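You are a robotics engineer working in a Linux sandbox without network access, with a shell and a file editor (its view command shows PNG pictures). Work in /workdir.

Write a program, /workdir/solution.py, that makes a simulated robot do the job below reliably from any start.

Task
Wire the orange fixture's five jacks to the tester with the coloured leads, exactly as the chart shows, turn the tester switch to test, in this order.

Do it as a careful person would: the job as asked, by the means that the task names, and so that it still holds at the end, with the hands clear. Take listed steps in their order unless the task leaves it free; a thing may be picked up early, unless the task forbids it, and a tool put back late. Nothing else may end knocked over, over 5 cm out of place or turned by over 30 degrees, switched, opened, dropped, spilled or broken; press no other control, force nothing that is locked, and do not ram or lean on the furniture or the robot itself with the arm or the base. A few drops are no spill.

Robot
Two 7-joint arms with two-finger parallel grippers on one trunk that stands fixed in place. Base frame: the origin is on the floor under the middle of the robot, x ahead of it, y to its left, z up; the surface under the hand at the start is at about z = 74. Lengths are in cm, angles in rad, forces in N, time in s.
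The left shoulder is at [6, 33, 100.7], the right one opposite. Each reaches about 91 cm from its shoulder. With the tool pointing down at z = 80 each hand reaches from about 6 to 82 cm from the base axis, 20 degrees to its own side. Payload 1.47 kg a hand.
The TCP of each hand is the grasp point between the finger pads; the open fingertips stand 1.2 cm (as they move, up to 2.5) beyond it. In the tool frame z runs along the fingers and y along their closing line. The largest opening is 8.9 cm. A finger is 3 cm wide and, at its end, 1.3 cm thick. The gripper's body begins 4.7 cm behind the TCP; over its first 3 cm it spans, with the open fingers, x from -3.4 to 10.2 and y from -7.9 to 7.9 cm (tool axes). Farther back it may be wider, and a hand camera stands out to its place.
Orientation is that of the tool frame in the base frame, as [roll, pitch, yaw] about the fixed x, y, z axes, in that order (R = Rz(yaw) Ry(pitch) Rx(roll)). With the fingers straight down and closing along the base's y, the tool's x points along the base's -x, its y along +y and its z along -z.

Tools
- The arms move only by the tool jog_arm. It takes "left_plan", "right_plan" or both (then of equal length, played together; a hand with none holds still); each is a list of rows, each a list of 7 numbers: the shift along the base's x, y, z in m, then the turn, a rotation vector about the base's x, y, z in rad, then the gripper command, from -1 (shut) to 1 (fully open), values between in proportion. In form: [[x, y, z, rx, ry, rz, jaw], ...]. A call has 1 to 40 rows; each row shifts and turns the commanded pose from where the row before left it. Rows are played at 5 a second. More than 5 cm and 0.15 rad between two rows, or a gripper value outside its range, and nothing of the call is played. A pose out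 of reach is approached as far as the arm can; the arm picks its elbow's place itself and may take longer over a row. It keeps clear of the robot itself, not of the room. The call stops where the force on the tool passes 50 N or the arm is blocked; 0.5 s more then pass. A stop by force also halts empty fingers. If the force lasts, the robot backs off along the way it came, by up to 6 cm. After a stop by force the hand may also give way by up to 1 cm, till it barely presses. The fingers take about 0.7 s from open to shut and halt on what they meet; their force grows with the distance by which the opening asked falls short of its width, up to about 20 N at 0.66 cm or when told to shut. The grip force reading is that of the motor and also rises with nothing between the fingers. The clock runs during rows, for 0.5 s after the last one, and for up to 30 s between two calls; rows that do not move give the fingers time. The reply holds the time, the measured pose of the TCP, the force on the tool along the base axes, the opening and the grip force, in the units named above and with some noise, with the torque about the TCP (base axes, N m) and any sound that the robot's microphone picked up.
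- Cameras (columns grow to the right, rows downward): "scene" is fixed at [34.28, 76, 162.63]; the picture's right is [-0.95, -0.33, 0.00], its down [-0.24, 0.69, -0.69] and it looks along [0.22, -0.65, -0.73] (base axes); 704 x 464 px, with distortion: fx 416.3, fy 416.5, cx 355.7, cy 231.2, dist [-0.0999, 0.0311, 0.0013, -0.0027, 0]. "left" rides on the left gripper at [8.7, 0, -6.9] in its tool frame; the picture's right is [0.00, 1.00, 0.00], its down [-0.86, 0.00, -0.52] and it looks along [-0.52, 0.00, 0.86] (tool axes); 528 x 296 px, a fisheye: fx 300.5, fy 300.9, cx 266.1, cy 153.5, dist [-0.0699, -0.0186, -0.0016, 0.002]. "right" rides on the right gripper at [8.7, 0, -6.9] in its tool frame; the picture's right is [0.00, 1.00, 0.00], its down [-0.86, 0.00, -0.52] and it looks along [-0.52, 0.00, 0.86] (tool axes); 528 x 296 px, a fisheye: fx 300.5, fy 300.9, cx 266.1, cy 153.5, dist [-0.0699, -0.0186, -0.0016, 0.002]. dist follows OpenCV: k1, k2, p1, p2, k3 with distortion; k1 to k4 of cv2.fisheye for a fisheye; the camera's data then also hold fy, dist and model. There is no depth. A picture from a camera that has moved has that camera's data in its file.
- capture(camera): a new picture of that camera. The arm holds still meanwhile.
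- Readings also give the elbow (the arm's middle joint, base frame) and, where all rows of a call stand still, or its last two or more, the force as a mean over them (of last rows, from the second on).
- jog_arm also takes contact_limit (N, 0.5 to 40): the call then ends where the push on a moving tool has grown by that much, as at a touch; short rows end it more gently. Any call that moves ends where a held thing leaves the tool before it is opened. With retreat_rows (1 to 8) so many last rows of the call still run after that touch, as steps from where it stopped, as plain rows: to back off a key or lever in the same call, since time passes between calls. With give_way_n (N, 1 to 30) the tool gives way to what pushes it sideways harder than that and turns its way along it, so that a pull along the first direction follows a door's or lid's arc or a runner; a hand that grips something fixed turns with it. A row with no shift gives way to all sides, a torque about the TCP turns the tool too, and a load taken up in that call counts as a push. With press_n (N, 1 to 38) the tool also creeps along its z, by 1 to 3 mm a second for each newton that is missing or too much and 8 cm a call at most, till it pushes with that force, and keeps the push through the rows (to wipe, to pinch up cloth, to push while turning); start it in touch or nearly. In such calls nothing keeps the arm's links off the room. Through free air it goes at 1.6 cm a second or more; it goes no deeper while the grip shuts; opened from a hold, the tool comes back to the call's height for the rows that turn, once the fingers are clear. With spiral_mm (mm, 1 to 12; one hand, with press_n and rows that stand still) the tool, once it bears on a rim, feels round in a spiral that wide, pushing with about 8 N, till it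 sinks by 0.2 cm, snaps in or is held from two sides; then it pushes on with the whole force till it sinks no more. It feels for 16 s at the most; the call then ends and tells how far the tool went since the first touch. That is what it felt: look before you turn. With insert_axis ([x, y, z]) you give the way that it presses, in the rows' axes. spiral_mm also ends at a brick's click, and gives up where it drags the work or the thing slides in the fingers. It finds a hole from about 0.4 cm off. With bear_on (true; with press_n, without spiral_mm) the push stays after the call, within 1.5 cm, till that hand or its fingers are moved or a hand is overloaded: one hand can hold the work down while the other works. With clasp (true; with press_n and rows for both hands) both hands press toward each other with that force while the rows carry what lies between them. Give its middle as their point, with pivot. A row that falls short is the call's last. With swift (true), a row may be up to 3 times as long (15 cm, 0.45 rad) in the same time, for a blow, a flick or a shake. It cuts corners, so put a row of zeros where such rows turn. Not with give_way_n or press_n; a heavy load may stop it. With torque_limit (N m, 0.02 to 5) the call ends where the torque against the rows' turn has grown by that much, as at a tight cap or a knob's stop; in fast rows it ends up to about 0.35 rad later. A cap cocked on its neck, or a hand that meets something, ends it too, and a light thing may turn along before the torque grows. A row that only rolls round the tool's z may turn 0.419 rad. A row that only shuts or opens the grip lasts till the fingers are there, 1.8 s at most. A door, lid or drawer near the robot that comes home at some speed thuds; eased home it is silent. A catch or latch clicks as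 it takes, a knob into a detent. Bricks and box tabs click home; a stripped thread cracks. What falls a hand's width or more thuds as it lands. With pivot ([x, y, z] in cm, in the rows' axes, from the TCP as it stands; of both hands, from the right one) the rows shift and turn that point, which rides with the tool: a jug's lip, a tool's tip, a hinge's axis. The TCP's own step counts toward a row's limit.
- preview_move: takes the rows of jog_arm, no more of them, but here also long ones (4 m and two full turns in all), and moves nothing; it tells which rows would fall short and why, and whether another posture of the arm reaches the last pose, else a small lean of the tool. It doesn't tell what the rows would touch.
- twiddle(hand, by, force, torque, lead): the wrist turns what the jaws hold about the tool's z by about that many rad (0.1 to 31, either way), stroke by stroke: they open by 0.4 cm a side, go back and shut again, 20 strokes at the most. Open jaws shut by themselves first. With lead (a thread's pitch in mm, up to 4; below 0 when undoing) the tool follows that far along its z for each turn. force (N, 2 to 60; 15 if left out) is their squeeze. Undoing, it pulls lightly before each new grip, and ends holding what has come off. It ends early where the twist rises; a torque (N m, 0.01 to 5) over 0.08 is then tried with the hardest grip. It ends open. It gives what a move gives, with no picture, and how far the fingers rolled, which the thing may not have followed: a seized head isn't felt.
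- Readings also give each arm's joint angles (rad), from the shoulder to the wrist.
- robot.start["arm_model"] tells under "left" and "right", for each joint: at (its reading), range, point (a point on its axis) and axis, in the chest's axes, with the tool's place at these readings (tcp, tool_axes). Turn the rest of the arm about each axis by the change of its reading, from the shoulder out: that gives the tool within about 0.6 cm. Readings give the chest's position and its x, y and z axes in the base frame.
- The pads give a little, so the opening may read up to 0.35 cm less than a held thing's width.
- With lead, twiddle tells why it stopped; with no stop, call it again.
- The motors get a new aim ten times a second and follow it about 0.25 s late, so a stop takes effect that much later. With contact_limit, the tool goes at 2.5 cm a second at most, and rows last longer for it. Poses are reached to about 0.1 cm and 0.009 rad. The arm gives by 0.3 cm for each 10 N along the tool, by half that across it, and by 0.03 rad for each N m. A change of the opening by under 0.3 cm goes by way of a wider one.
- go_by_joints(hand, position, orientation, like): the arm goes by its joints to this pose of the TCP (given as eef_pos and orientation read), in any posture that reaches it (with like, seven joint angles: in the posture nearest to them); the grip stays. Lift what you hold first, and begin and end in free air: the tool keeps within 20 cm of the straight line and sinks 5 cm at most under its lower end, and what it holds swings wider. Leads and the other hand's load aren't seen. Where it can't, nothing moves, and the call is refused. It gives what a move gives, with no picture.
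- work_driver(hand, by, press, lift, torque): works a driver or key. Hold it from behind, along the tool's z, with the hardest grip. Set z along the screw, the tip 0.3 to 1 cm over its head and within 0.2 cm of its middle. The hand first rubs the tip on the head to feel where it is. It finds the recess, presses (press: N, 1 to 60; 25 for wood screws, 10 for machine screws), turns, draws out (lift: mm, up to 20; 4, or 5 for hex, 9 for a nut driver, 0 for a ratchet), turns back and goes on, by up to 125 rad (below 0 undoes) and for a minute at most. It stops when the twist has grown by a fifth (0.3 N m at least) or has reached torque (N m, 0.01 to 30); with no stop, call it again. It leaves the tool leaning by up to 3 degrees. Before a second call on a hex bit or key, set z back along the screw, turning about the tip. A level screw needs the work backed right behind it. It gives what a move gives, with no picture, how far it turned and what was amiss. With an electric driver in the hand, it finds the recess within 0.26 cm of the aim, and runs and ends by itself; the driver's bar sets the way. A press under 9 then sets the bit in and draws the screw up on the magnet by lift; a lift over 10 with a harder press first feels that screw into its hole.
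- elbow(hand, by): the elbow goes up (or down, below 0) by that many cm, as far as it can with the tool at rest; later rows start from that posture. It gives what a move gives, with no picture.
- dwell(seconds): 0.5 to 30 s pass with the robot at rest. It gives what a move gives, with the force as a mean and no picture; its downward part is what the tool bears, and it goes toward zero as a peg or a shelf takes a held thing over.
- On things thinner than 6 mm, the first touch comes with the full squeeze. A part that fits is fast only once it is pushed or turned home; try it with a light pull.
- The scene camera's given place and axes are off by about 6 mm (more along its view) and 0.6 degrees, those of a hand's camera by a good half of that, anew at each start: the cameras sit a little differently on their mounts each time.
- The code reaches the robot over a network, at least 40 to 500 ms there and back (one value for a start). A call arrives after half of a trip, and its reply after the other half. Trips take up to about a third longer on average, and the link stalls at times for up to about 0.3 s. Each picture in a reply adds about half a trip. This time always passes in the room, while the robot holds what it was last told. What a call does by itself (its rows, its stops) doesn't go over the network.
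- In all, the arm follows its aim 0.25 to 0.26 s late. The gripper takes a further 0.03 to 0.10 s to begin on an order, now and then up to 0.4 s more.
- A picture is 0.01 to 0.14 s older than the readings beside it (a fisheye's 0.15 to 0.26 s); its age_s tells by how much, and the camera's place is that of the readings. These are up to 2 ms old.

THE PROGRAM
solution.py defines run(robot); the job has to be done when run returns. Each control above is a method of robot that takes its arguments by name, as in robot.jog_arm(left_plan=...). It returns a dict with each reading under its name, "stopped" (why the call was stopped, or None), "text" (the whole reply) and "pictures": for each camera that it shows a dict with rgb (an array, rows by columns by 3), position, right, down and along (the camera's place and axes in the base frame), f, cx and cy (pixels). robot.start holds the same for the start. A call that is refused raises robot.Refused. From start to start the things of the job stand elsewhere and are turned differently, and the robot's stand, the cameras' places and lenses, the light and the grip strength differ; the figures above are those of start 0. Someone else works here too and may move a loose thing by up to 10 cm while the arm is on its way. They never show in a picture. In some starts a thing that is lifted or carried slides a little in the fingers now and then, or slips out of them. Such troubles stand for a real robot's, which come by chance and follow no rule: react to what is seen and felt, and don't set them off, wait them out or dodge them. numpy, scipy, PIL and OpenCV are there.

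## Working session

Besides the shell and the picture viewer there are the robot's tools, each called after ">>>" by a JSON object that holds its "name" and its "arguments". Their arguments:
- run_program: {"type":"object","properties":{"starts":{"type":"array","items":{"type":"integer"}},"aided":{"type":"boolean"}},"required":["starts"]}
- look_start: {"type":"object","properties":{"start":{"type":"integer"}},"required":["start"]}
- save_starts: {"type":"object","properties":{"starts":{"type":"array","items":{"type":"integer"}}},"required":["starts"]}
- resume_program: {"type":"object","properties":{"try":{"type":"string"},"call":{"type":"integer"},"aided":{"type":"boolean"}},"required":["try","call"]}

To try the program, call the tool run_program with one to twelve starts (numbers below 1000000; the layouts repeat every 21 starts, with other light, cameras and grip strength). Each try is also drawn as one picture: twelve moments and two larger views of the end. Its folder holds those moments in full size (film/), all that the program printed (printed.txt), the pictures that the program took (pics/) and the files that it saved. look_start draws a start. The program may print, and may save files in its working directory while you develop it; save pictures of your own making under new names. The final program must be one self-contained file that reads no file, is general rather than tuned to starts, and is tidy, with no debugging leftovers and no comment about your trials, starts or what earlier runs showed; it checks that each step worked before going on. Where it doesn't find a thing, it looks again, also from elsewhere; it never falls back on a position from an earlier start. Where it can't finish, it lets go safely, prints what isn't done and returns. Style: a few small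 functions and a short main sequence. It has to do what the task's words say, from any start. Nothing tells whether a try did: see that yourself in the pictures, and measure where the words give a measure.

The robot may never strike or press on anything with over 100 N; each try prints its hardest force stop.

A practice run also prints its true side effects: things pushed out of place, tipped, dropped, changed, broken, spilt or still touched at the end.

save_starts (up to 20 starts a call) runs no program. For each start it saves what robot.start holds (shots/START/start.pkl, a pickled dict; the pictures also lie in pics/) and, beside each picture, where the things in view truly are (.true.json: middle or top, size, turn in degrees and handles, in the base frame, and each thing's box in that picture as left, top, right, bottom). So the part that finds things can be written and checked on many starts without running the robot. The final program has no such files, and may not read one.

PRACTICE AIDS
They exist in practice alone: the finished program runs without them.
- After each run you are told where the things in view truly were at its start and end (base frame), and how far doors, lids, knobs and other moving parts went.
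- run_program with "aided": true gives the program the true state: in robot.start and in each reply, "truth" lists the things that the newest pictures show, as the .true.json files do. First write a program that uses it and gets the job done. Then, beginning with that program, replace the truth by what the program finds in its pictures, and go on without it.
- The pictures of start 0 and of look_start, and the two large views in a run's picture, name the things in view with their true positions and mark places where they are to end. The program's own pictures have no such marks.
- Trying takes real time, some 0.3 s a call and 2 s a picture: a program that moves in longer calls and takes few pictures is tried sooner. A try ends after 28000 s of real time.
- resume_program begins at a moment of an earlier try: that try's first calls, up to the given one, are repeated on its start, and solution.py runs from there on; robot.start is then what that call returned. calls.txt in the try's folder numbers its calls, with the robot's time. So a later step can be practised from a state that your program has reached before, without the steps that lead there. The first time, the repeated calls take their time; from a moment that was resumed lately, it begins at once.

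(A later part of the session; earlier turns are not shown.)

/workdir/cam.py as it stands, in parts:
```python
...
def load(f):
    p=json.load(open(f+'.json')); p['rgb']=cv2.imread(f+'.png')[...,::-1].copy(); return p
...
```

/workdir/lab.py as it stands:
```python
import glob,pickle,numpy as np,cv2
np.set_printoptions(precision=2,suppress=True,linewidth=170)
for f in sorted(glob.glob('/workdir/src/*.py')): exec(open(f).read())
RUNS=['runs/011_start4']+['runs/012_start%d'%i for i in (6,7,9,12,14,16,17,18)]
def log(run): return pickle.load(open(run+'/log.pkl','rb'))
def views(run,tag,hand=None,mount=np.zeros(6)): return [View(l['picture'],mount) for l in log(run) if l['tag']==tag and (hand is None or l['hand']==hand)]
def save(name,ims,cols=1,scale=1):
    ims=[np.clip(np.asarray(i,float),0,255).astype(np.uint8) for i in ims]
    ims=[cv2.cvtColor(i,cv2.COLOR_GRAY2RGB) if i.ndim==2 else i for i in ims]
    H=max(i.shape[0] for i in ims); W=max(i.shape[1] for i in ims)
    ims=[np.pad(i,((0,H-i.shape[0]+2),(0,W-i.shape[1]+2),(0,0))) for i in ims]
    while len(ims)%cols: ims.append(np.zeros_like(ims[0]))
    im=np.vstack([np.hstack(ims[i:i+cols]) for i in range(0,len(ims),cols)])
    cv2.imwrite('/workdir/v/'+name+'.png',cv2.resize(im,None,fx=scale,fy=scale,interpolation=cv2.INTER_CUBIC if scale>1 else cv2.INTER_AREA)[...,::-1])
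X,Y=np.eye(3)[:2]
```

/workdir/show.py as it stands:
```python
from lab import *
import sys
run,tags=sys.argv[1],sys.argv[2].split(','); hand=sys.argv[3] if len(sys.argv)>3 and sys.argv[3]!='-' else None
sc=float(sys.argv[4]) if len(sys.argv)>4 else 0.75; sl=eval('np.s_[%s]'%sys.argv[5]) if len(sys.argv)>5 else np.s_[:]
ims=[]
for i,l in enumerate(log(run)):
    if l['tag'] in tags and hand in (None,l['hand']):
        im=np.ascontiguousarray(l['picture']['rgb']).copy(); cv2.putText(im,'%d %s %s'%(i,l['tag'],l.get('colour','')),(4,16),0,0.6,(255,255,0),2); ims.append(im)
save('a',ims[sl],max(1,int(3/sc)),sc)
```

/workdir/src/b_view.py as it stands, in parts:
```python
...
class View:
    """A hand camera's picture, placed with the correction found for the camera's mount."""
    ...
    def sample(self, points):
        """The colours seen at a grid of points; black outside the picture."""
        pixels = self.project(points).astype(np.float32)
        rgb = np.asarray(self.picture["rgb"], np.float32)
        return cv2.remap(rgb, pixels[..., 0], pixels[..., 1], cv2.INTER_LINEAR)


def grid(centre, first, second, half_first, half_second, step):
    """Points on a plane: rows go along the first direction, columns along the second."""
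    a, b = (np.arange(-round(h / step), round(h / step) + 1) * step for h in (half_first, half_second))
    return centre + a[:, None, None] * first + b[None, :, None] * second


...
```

View /workdir/v/a.png

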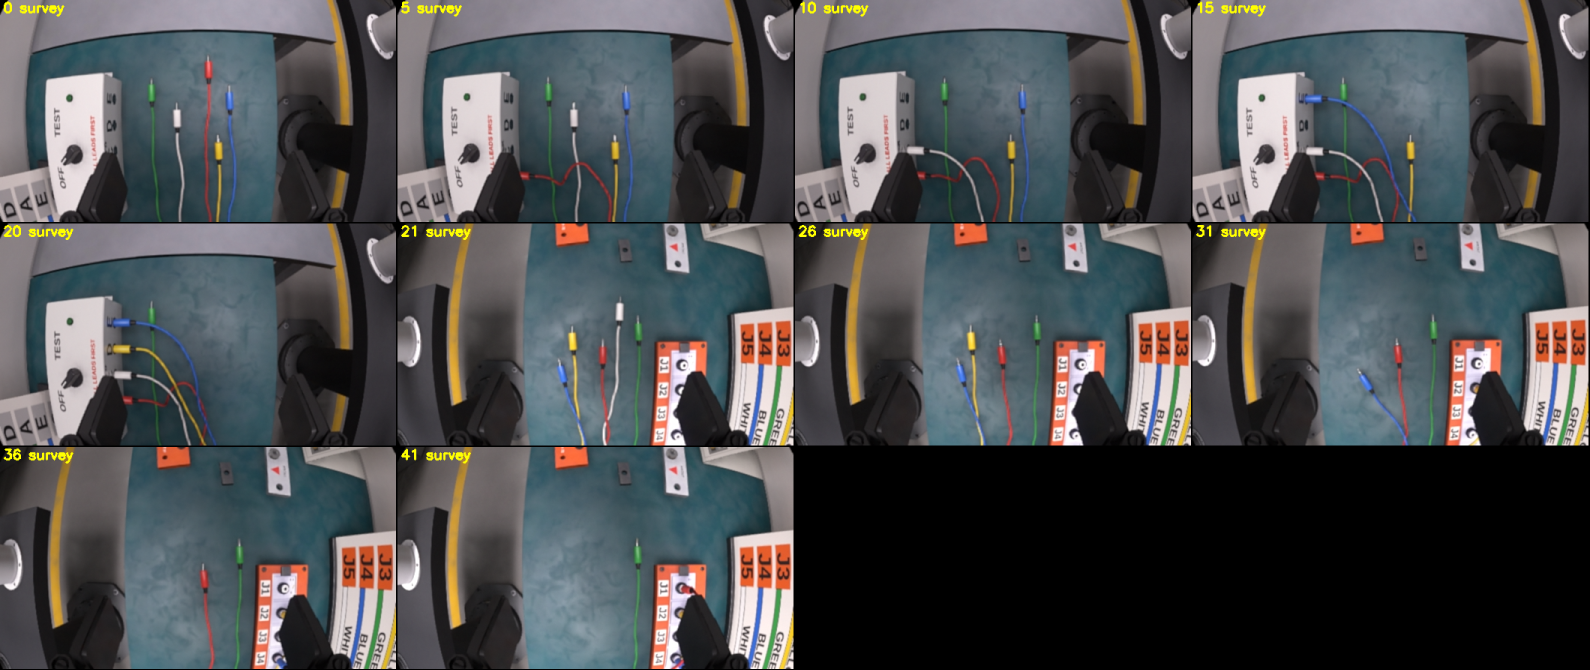

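```bash
cd /workdir && cat > lay.py <<'E'
import json,numpy as np,cv2
COL={'red':(255,40,40),'yellow':(255,220,0),'green':(0,200,0),'blue':(60,100,255),'white':(255,255,255)}
ims=[]
for s in range(21):
    T={}
    for cam in ('scene','left','right'):
        try: d=json.load(open(f'shots/{s}/pics/000_{cam}.true.json'))
        except: continue
        for t in d['things']: T[(t['name'],tuple(t.get('centre',t.get('top',[0]))))]=t
    T=list(T.values()); k=4.2
    im=np.full((int(40*k),int(84*k),3),70,np.uint8)
    P=lambda x,y:(int((52-y)*k),int((78-x)*k))
    K=[t for t in T if 'switch' in t['name']][0]['centre']
    cv2.rectangle(im,P(K[0]-5.05,K[1]+11.8),P(K[0]+7,K[1]-11.8),(200,200,200),-1)
    cv2.rectangle(im,P(K[0]-5.68-4.15,K[1]+28.04+12.5),P(K[0]-5.68+5.2,K[1]+28.04-12.5),(255,130,0),-1)
    for t in T:
        c=t['name'].split()[0]
        if 'plug' in t['name']:
            x,y,z=t['centre']; cv2.circle(im,P(x,y),3,COL[c],-1)
        elif 'lead' in t['name']:
            cs=t['corners']; cv2.line(im,P(*cs[0][:2]),P(*cs[2][:2]),COL[c],1); cv2.line(im,P(*cs[0][:2]),P(*cs[1][:2]),COL[c],1)
    cv2.putText(im,str(s),(3,14),0,0.5,(0,255,255),1)
    ims.append(np.pad(im,((0,2),(0,2),(0,0))))
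ims+= [np.zeros_like(ims[0])]*3
cv2.imwrite('v/lay.png',np.vstack([np.hstack(ims[i:i+4]) for i in range(0,24,4)])[...,::-1])
E
python3 lay.py
```

```text
(no output)
```

View /workdir/v/lay.png

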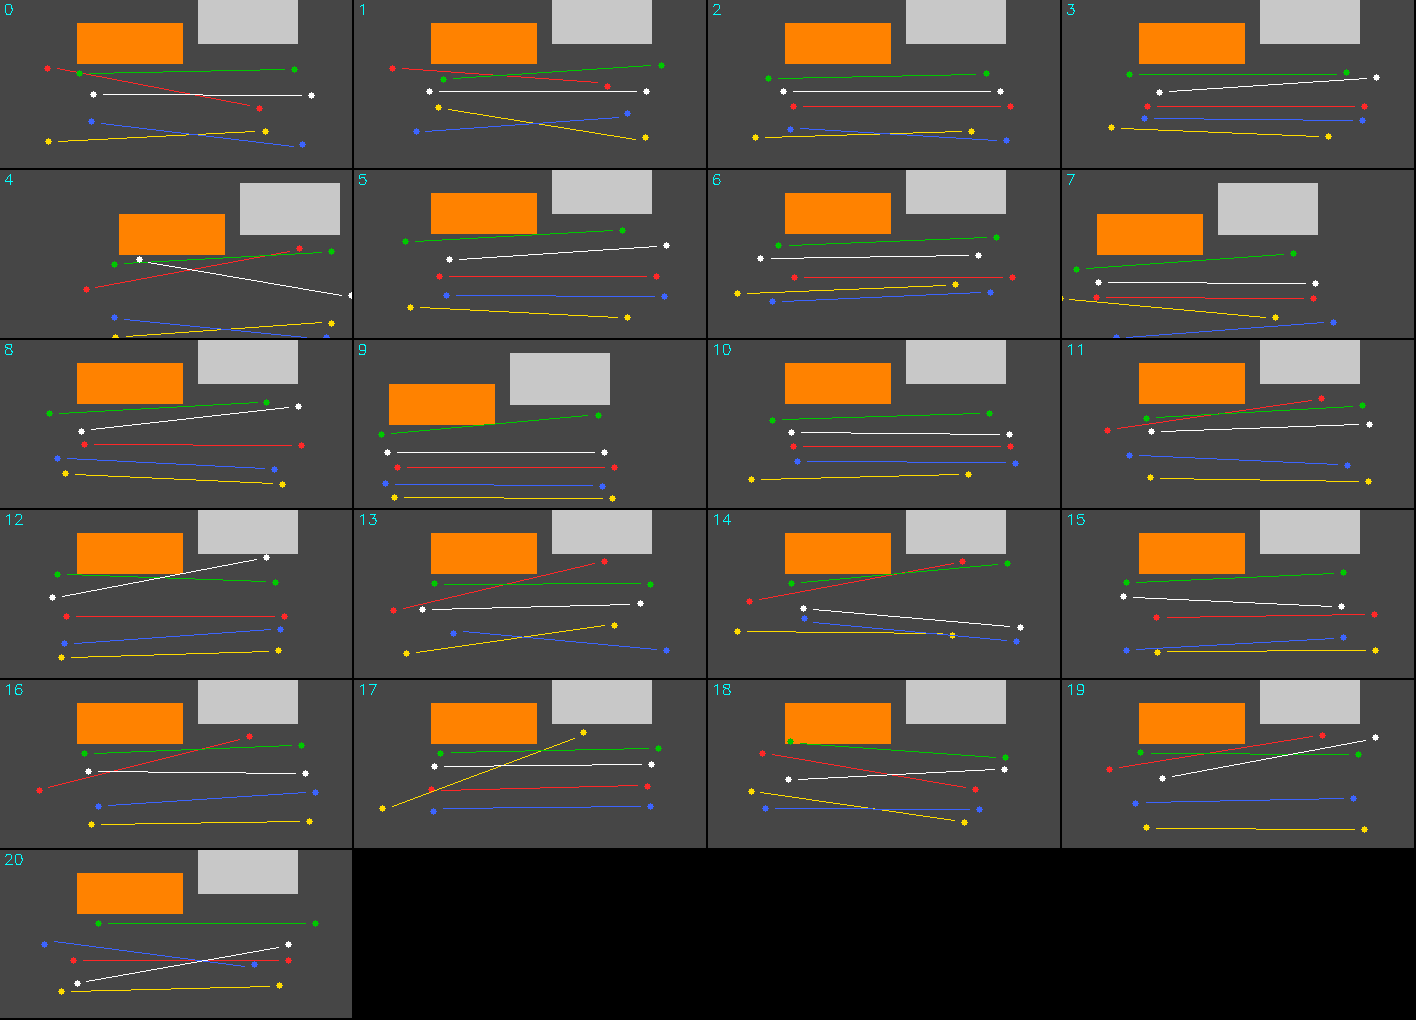

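```bash
cd /workdir && python3 - <<'E'
from lab import *
print([ (l['tag'],l['hand']) for l in log(RUNS[1])])
import pickle; R=pickle.load(open('rows.pkl','rb')); print(type(R), list(R)[:3] if isinstance(R,dict) else R[:1])
E
cat t9.py | head -40
```

```text
from lab import *
import time
rows=pickle.load(open('rows.pkl','rb'))
ims=[];E={}
for r in RUNS:
    T=[t for t in log(r)[-1]['things'] if 'plug' in t['name']]
    for l in log(r):
        if l['tag'] not in('survey','close','survey0','find'): continue
        m,y,p,mount=rows[r,l['hand']]
        v=View(l['picture'],mount); t0=time.time()
        S=Survey(v,[Row(h=='left',*rows[r,h][:3]) for h in ('left','right')],np.array([m[0]-11,m[1]+(13 if l['hand']=='left' else -8)]),16,22)
        im=S.rgb.copy(); 
        for c in COLOURS:
            for pl in S.plugs(c):
                ctr=pl.middle+0.2*bearing(pl.heading)
                t=min((t for t in T if c in t['name']),key=lambda t:np.linalg.norm(t['centre']-ctr)); d=t['centre']-ctr
                e=[d@bearing(pl.heading),d@bearing(pl.heading+90),wrap(2*(t['yaw']+90-pl.heading))/2]
                if np.abs(e[:2]).max()>0.8 or pl.heading*(1 if t['centre'][1]>12 else -1)<0: print(r,l['tag'],l['hand'],c,pl.middle,np.array(e),t['centre'],t['tilt'])
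                else: E.setdefault((l['tag'],l['hand']),[]).append(e)
                q=((pl.middle-S.points[0,0])/0.1)[1::-1]; cv2.arrowedLine(im,tuple(q.astype(int)),tuple((q+40*bearing(pl.heading)[1::-1]).astype(int)),(255,0,255),2)
        if l['tag']=='survey0' or (l['tag']=='survey' and l['hand']=='left'):
            ims.append(im[::-1,::-1]); k=S.taken[...,None]*np.array([90,90,90.])
            for c,col in zip(COLOURS,((255,0,0),(255,255,0),(0,255,0),(0,0,255),(255,255,255))): k[S.leads[c]>0]=col
            ims.append(k[::-1,::-1])
for k,e in E.items(): print(k,len(e),np.mean(e,0),np.std(e,0))
print(time.time()-t0)
save('a',ims[:24],4,0.9)Traceback (most recent call last):
  File "<stdin>", line 2, in <module>
KeyError: 'hand'
```

```bash
cd /workdir && python3 - <<'E'
from lab import *
rows=pickle.load(open('rows.pkl','rb'))
ims=[]
for r in RUNS:
    L=[l for l in log(r) if l['tag'] in('survey','survey0') and 'hand' in l]
    two=[]
    for hand in ('left','right'):
        l=[l for l in L if l['hand']==hand][0 if hand=='right' else -1]
        m,y,p,mount=rows[r,hand]
        v=View(l['picture'],mount)
        two.append(v.sample(grid(np.array([m[0]-11,m[1]+(6 if hand=='left' else -2),74.6]),-X,-Y,16,20,0.1)))
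    im=np.hstack(two).copy(); cv2.putText(im,r[-7:],(5,20),0,0.7,(255,0,255),2); ims.append(im)
save('a',ims,2,0.9)
E
```

```text
(no output)
```

View /workdir/v/a.png

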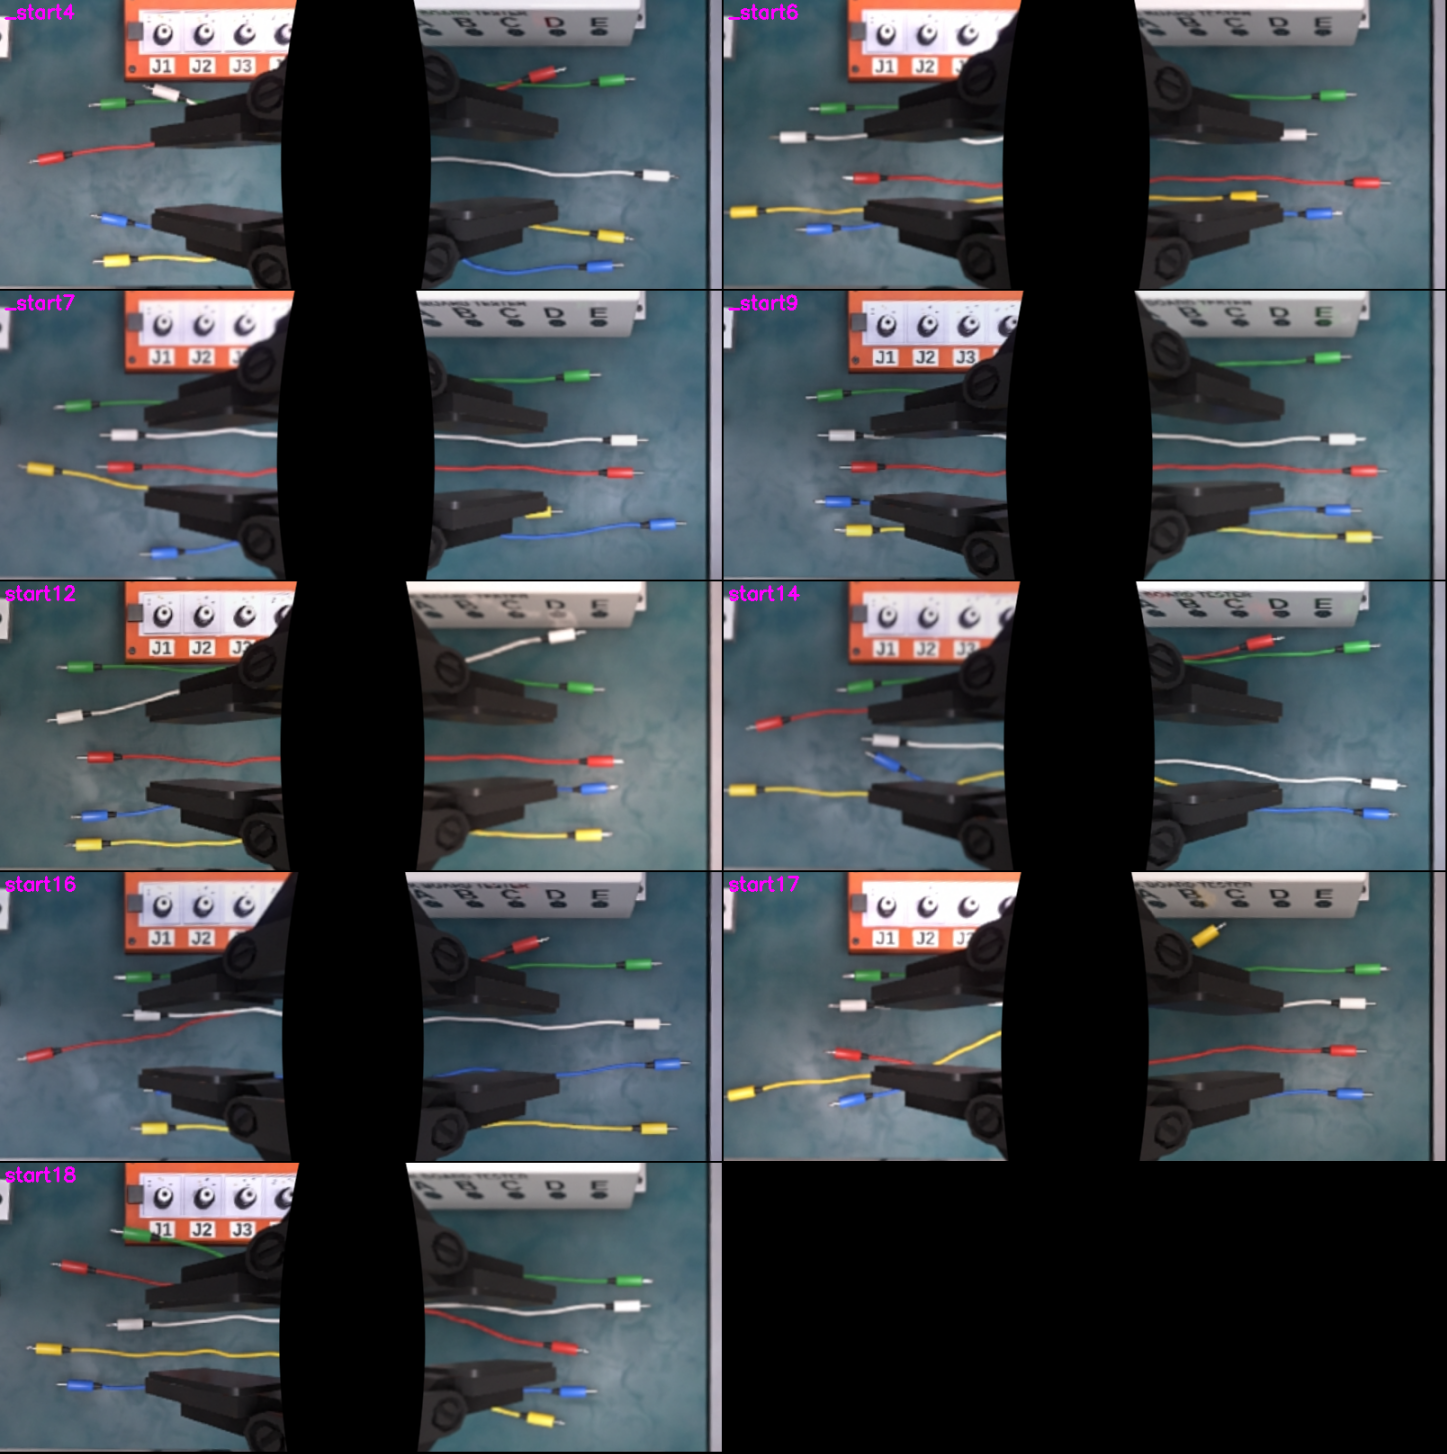

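```bash
cd /workdir && python3 - <<'E'
from lab import *
ims=[]
for r in ('runs/016_start12','runs/016_start14','runs/016_start17'):
    V=views(r,'d')
    for v in (V[0],V[2],V[-1]):
        ims.append(v.sample(grid(np.array([58,-4,74.6]),-X,-Y,14,22,0.1)))
    print(open(r+'/printed.txt').read()[:900])
save('a',ims,3,1)
E
```

```text
white [66.6, -11.4, 74.6]
d [([66.6, -11.4, 74.6], -170.0)]
touch [ 64.36 -10.87  74.73]
end [ 59.63 -10.97  73.91] 12.37588837482578 [ 3.9 -1.1  4.4] None
d [([66.5, -11.4, 74.6], -169.0)]
cable 64.6 -4.0345916748046875
touch [64.3  -3.97 74.24]
end [58.37 -4.07 73.93] 11.917522138721123 [3.4 0.6 3.2] None
d [([66.5, -11.4, 74.6], -169.0)]

red [65.8, -8.7, 74.6]
d [([65.8, -8.7, 74.6], -167.0)]
touch [64.26 -8.4  74.89]
end [59.52 -8.4  73.91] 12.37588837482578 [ 2.8 -0.8  3.7] None
d [([65.8, -8.7, 74.6], -167.0)]
cable 64.35 -1.3935668945312472
touch [64.05 -1.51 74.29]
end [58.35 -1.6  74.17] 12.08940947726037 [ 4.1 -1.3  2.2] None
d [([65.8, -8.7, 74.6], -167.0)]

yellow [65.5, -2.6, 74.7]
d [([65.5, -2.6, 74.7], -132.0)]
touch [64.31 -2.49 75.02]
end [59.39 -2.52 74.08] 12.204001036286535 [ 0.3 -0.1  0.4] None
d [([64.4, -3.1, 74.6], -152.0)]
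cable 61.25 4.202259826660157
touch [60.91  4.21 74.5 ]
end [55.35  4.17 74.26] 12.83425461093044 [ 4.4 -0.3  2.6] None
d [([62.9, 0.4, 75.0], -111.0)]
```

View /workdir/v/a.png

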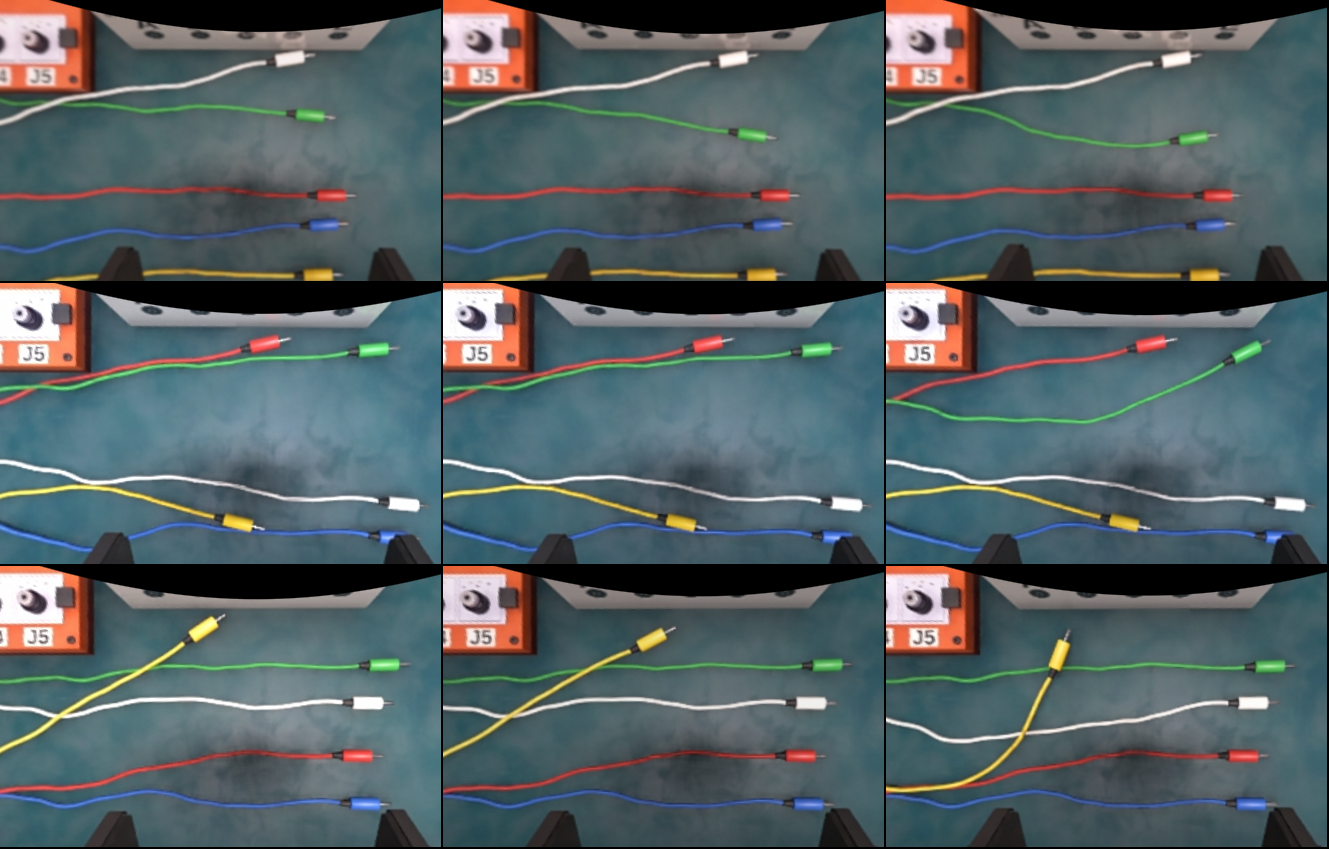

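```bash
cd /workdir && grep -il "click\|sound\|heard" runs/*/*.txt | head; grep -h -i "click\|sound\|heard\|spiral\|sank\|felt" runs/0{07,08,09,10,13,14,15}*/{printed,dbg,calls}.txt 2>/dev/null | cut -c1-220 | sort | uniq -c | sort -rn | head -20; grep -v '^   \.' runs/015_start6/dbg.txt | cut -c1-200 | head -60; cat runs/015_start6/printed.txt | head -60
```

```text
      1 start [(79.4, 0)] 80.71 [-0.38 -0.44  5.47] stopped in row 5 (left hand): it sank an []
      1    . r 86.1 [65.13 -2.72 80.01] y0 t13 F [-0.3 -0.3 -0.9] w 1.26 q [ 0.56  0.73 -0.08  1.56 -0.11  0.68  0.59] stopped in row 5 (right hand): it sank and bears again, or is held from two sides; the com
      1    . r 189.9 [ 65.23 -11.04  80.04] y0 t12 F [0.3 0.1 0. ] w 1.24 q [ 0.34  0.63  0.05  1.71 -0.25  0.65  0.56] stopped in row 5 (right hand): it sank and bears again, or is held from two sides; the com
      1    . r 150.4 [ 65.18 -15.33  80.06] y-0 t12 F [ 0.5 -0.2 -0.8] w 1.23 q [ 0.32  0.58 -0.02  1.81 -0.11  0.56  0.41] stopped in row 5 (right hand): it sank and bears again, or is held from two sides; the com
      1    . r 118.4 [65.25 -6.91 80.06] y-0 t12 F [-0.1  0.5 -0.7] w 1.2 q [ 0.45  0.67 -0.02  1.64 -0.17  0.65  0.57] stopped in row 5 (right hand): it sank and bears again, or is held from two sides; the com
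      1    . l 334.4 [65.29 30.66 81.11] y149 t-46 F [-1.3 -0.5 -0.1] w 1.25 q [ 0.51  0.52 -0.58  2.09  1.88  0.62  1.01] stopped in row 5 (left hand): it sank and bears again, or is held from two sides; the comm
      1    . l 295.9 [65.12 17.97 81.26] y149 t-53 F [ 0.6 -0.4 -0.4] w 1.24 q [ 0.99  0.64 -0.81  2.1   2.33  0.63  0.95] stopped in row 5 (left hand): it sank and bears again, or is held from two sides; the comm
      1    . l 261.6 [65.1  26.37 80.92] y150 t-50 F [ 1.  -0.1  1.9] w 1.23 q [ 0.87  0.64 -0.88  2.14  2.13  0.74  1.  ] stopped in row 5 (left hand): it sank and bears again, or is held from two sides; the comm
      1    . l 229.8 [65.14 13.81 80.71] y150 t-49 F [ 1.4 -0.8 -0.4] w 1.23 q [ 1.23  0.83 -1.    2.05  2.25  0.67  1.26] stopped in row 5 (left hand): it sank and bears again, or is held from two sides; the comm
      1    . l 228.8 [65.1 13.8 81. ] y150 t-49 F [-1.  -1.3  1.6] w 1.15 q [ 1.24  0.83 -1.01  2.05  2.25  0.66  1.26] stopped in row 5 (left hand): it sank and bears again, or is held from two sides; the comm
start [(79.4, 0)] 80.71 [-0.38 -0.44  5.47] stopped in row 5 (left hand): it sank an []
pull [(79.4, 1)] 80.72 [ 0.74 -0.23 -1.99]  []
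pull [(79.4, 1)] 80.76 [ 0.96 -0.06 -7.79]  []
pull [(79.6, 1)] 80.90 [-0.73  0.67 -8.19]  []
pull [(80.1, 2)] 81.40 [-0.92  0.42 -1.21]  []
pull [(80.1, 1)] 81.40 [ 2.47 -0.29  1.01]  []
pull [(80.1, 0)] 81.42 [ 3.03  0.24 -1.67]  []
pull [(80.2, 0)] 81.54 [ 1.06 -0.05 -2.63]  []
pull [(80.5, 0)] 81.84 [-0.55  0.31  0.15]  []
pull [(80.7, 0)] 82.00 [ 0.13 -0.14 -0.72]  []
pull [(80.8, 0)] 82.14 [ 0.19 -0.15 -0.29]  []
push [(80.7, 0)] 82.01 [ 0.14 -0.09 -0.22]  []
push [(80.6, 0)] 81.92 [-0.17  0.2   0.02]  []
push [(80.5, 0)] 81.78 [-0.24 -0.01  1.89]  []
push [(80.4, 0)] 81.68 [-0.23  0.03  2.82]  []
push [(80.1, 0)] 81.47 [-0.06  0.1   2.83]  []
push [(80.1, 0)] 81.38 [-0.15  0.18  3.23]  []
push [(80.0, 1)] 81.35 [-0.83  0.22  3.91]  []
push [(79.9, 1)] 81.26 [-2.18 -0.13  6.61]  []
push [(79.9, 1)] 81.22 [-2.89  0.03  7.55]  []
push [(79.9, 1)] 81.16 [-3.16  0.04  8.94]  []
push [(79.8, 2)] 81.11 [-2.04  0.03 10.15]  []
push [(79.6, 2)] 80.91 [-0.73 -0.28  8.63]  []
push [(79.4, 2)] 80.69 [-1.95 -0.34  8.72]  []
open [(79.4, 1)] 80.68 [0.   0.16 0.31]  []
```

```bash
cd /workdir && grep -h "stopped in row 5" -r runs/0{07,08,09,10}* --include=*.txt | cut -c1-700 | head -5; sed -n 1,200p runs/013_start6/calls.txt | cut -c1-200 | sed -n 38,62p; cat runs/014_start6/printed.txt | cut -c1-200 | head -40
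```

```text
38 53.9 s jog_arm
39 55.0 s dwell
40 55.0 s capture
41 56.6 s jog_arm
42 57.6 s dwell
43 57.7 s capture
44 60.3 s jog_arm
45 61.4 s dwell
46 61.5 s capture
47 63.4 s jog_arm
48 64.5 s dwell
49 64.5 s capture
50 65.8 s jog_arm
51 68.9 s jog_arm
52 70.7 s jog_arm
53 71.9 s jog_arm
54 71.9 s capture
55 72.8 s jog_arm
56 73.9 s jog_arm
57 77.1 s jog_arm
58 79.5 s jog_arm
59 80.5 s dwell
60 80.6 s capture
61 82.0 s jog_arm
62 86.1 s jog_arm
start [([67.1, 29.4, 79.4], 1)] [65.19 30.59 81.09] -50.0 [0.2 0.1 0.1] 
press25 [([67.2, 29.4, 79.4], 3)] [65.4  30.49 80.53] -51.8 [-8.  -1.8 22.8] 
53, -36.16, 103.02]
right_orientation: [-3.084, -0.194, -1.566]
right_wrist_force: [0.5, -0.8, -0.3]
right_mean force: [0.05, -0.12, 0.2]
right_torque: [0.0, 0.02, -0.02]
right_width: 8.86
right_grip_force: 0.0
right_joint angles: [0.51, -0.579, -0.372, 2.361, -0.415, 1.328, 1.854]
right_elbow: [-3.47, -40.41, 127.84]
left joints allow a turn about the tool's z of: [4.887, -2.269]
chest position: [-0.08, -0.01, 100.69]
chest axes: [[1.0, 0.0, 0.0007], [0.0, 1.0, 0.0003], [-0.0007, -0.0003, 1.0]]
pull [([67.2, 29.4, 79.4], 3)] [65.41 30.48 80.54] -51.6 [-7.7 -1.2 20.3] 
pull [([67.2, 29.4, 79.4], 3)] [65.41 30.48 80.55] -51.4 [-6.1 -1.  16.6] 
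pull [([67.2, 29.4, 79.4], 3)] [65.41 30.47 80.56] -51.3 [-4.  -1.5 12.6] 
pull [([67.2, 29.4, 79.4], 3)] [65.41 30.47 80.56] -51.1 [-2.6 -2.   9.5] 
pull [([67.2, 29.4, 79.4], 3)] [65.41 30.46 80.57] -50.9 [-0.7 -1.3  7.7] 
pull [([67.2, 29.4, 79.4], 3)] [65.4  30.46 80.58] -50.7 [ 0.2 -0.7  5.5] 
pull [([67.2, 29.4, 79.4], 3)] [65.42 30.46 80.58] -50.5 [ 2.2 -1.4  2.4] 
pull [([67.2, 29.4, 79.4], 2)] [65.41 30.45 80.59] -50.3 [ 4.4 -1.9 -0.6] 
push [([67.2, 29.4, 79.4], 2)] [65.41 30.46 80.58] -50.3 [ 2.8 -1.8  0.9] 
push [([67.2, 29.4, 79.4], 2)] [65.41 30.47 80.58] -50.5 [ 0.  -1.6  3.9] 
push [([67.2, 29.4, 79.4], 2)] [65.4  30.48 80.57] -50.6 [-0.6 -2.7  7.6] 
push [([67.2, 29.4, 79.4], 2)] [65.4  30.49 80.56] -50.8 [-2.7 -2.8 11.7] 
push [([67.1, 29.4, 79.4], 2)] [65.39 30.49 80.55] -50.9 [-4.7 -2.2 11.5] 
push [([67.1, 29.4, 79.4], 1)] [65.38 30.5  80.54] -51.2 [-7.1 -3.1 18.8] 
push [([67.1, 29.4, 79.4], 1)] [65.38 30.51 80.53] -51.4 [-9.1 -1.9 20.4] 
push [([67.2, 29.4, 79.4], 2)] [65.39 30.51 80.51] -51.7 [-10.1  -2.   23.7] 
push [([67.2, 29.4, 79.4], 2)] [65.4  30.5  80.48] -51.9 [-7.9 -3.2 24.5] 
push [([67.1, 29.5, 79.4], 1)] [65.45 30.48 79.96] -51.4 [ 2.1 -0.7  0.7] stopped in row 3 (left hand): the force on the tool passed its limit at 50 N (the readings are from after the stop); the comma
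open [([67.1, 29.4, 79.4], 0)] [65.44 30.48 79.96] -51.4 [ 0.4 -0.8  0.6] 
```

```bash
cd /workdir && python3 show.py runs/013_start6 held0,held1,held2 - 0.7 "[0,1,2,3,4,5,12,13,14,15,16,17]" 2>&1 | tail -1; python3 - <<'E'
from lab import *
L=[l for l in log('runs/013_start6') if l['tag'].startswith('held')]
ims=[np.asarray(l['picture']['rgb'])[60:296,140:390] for l in L]
save('a',[ims[i] for i in (0,1,2,3,4,5,12,13,14,15,16,17)],6,1.05)
E
```

```text
TypeError: list indices must be integers or slices, not list
```

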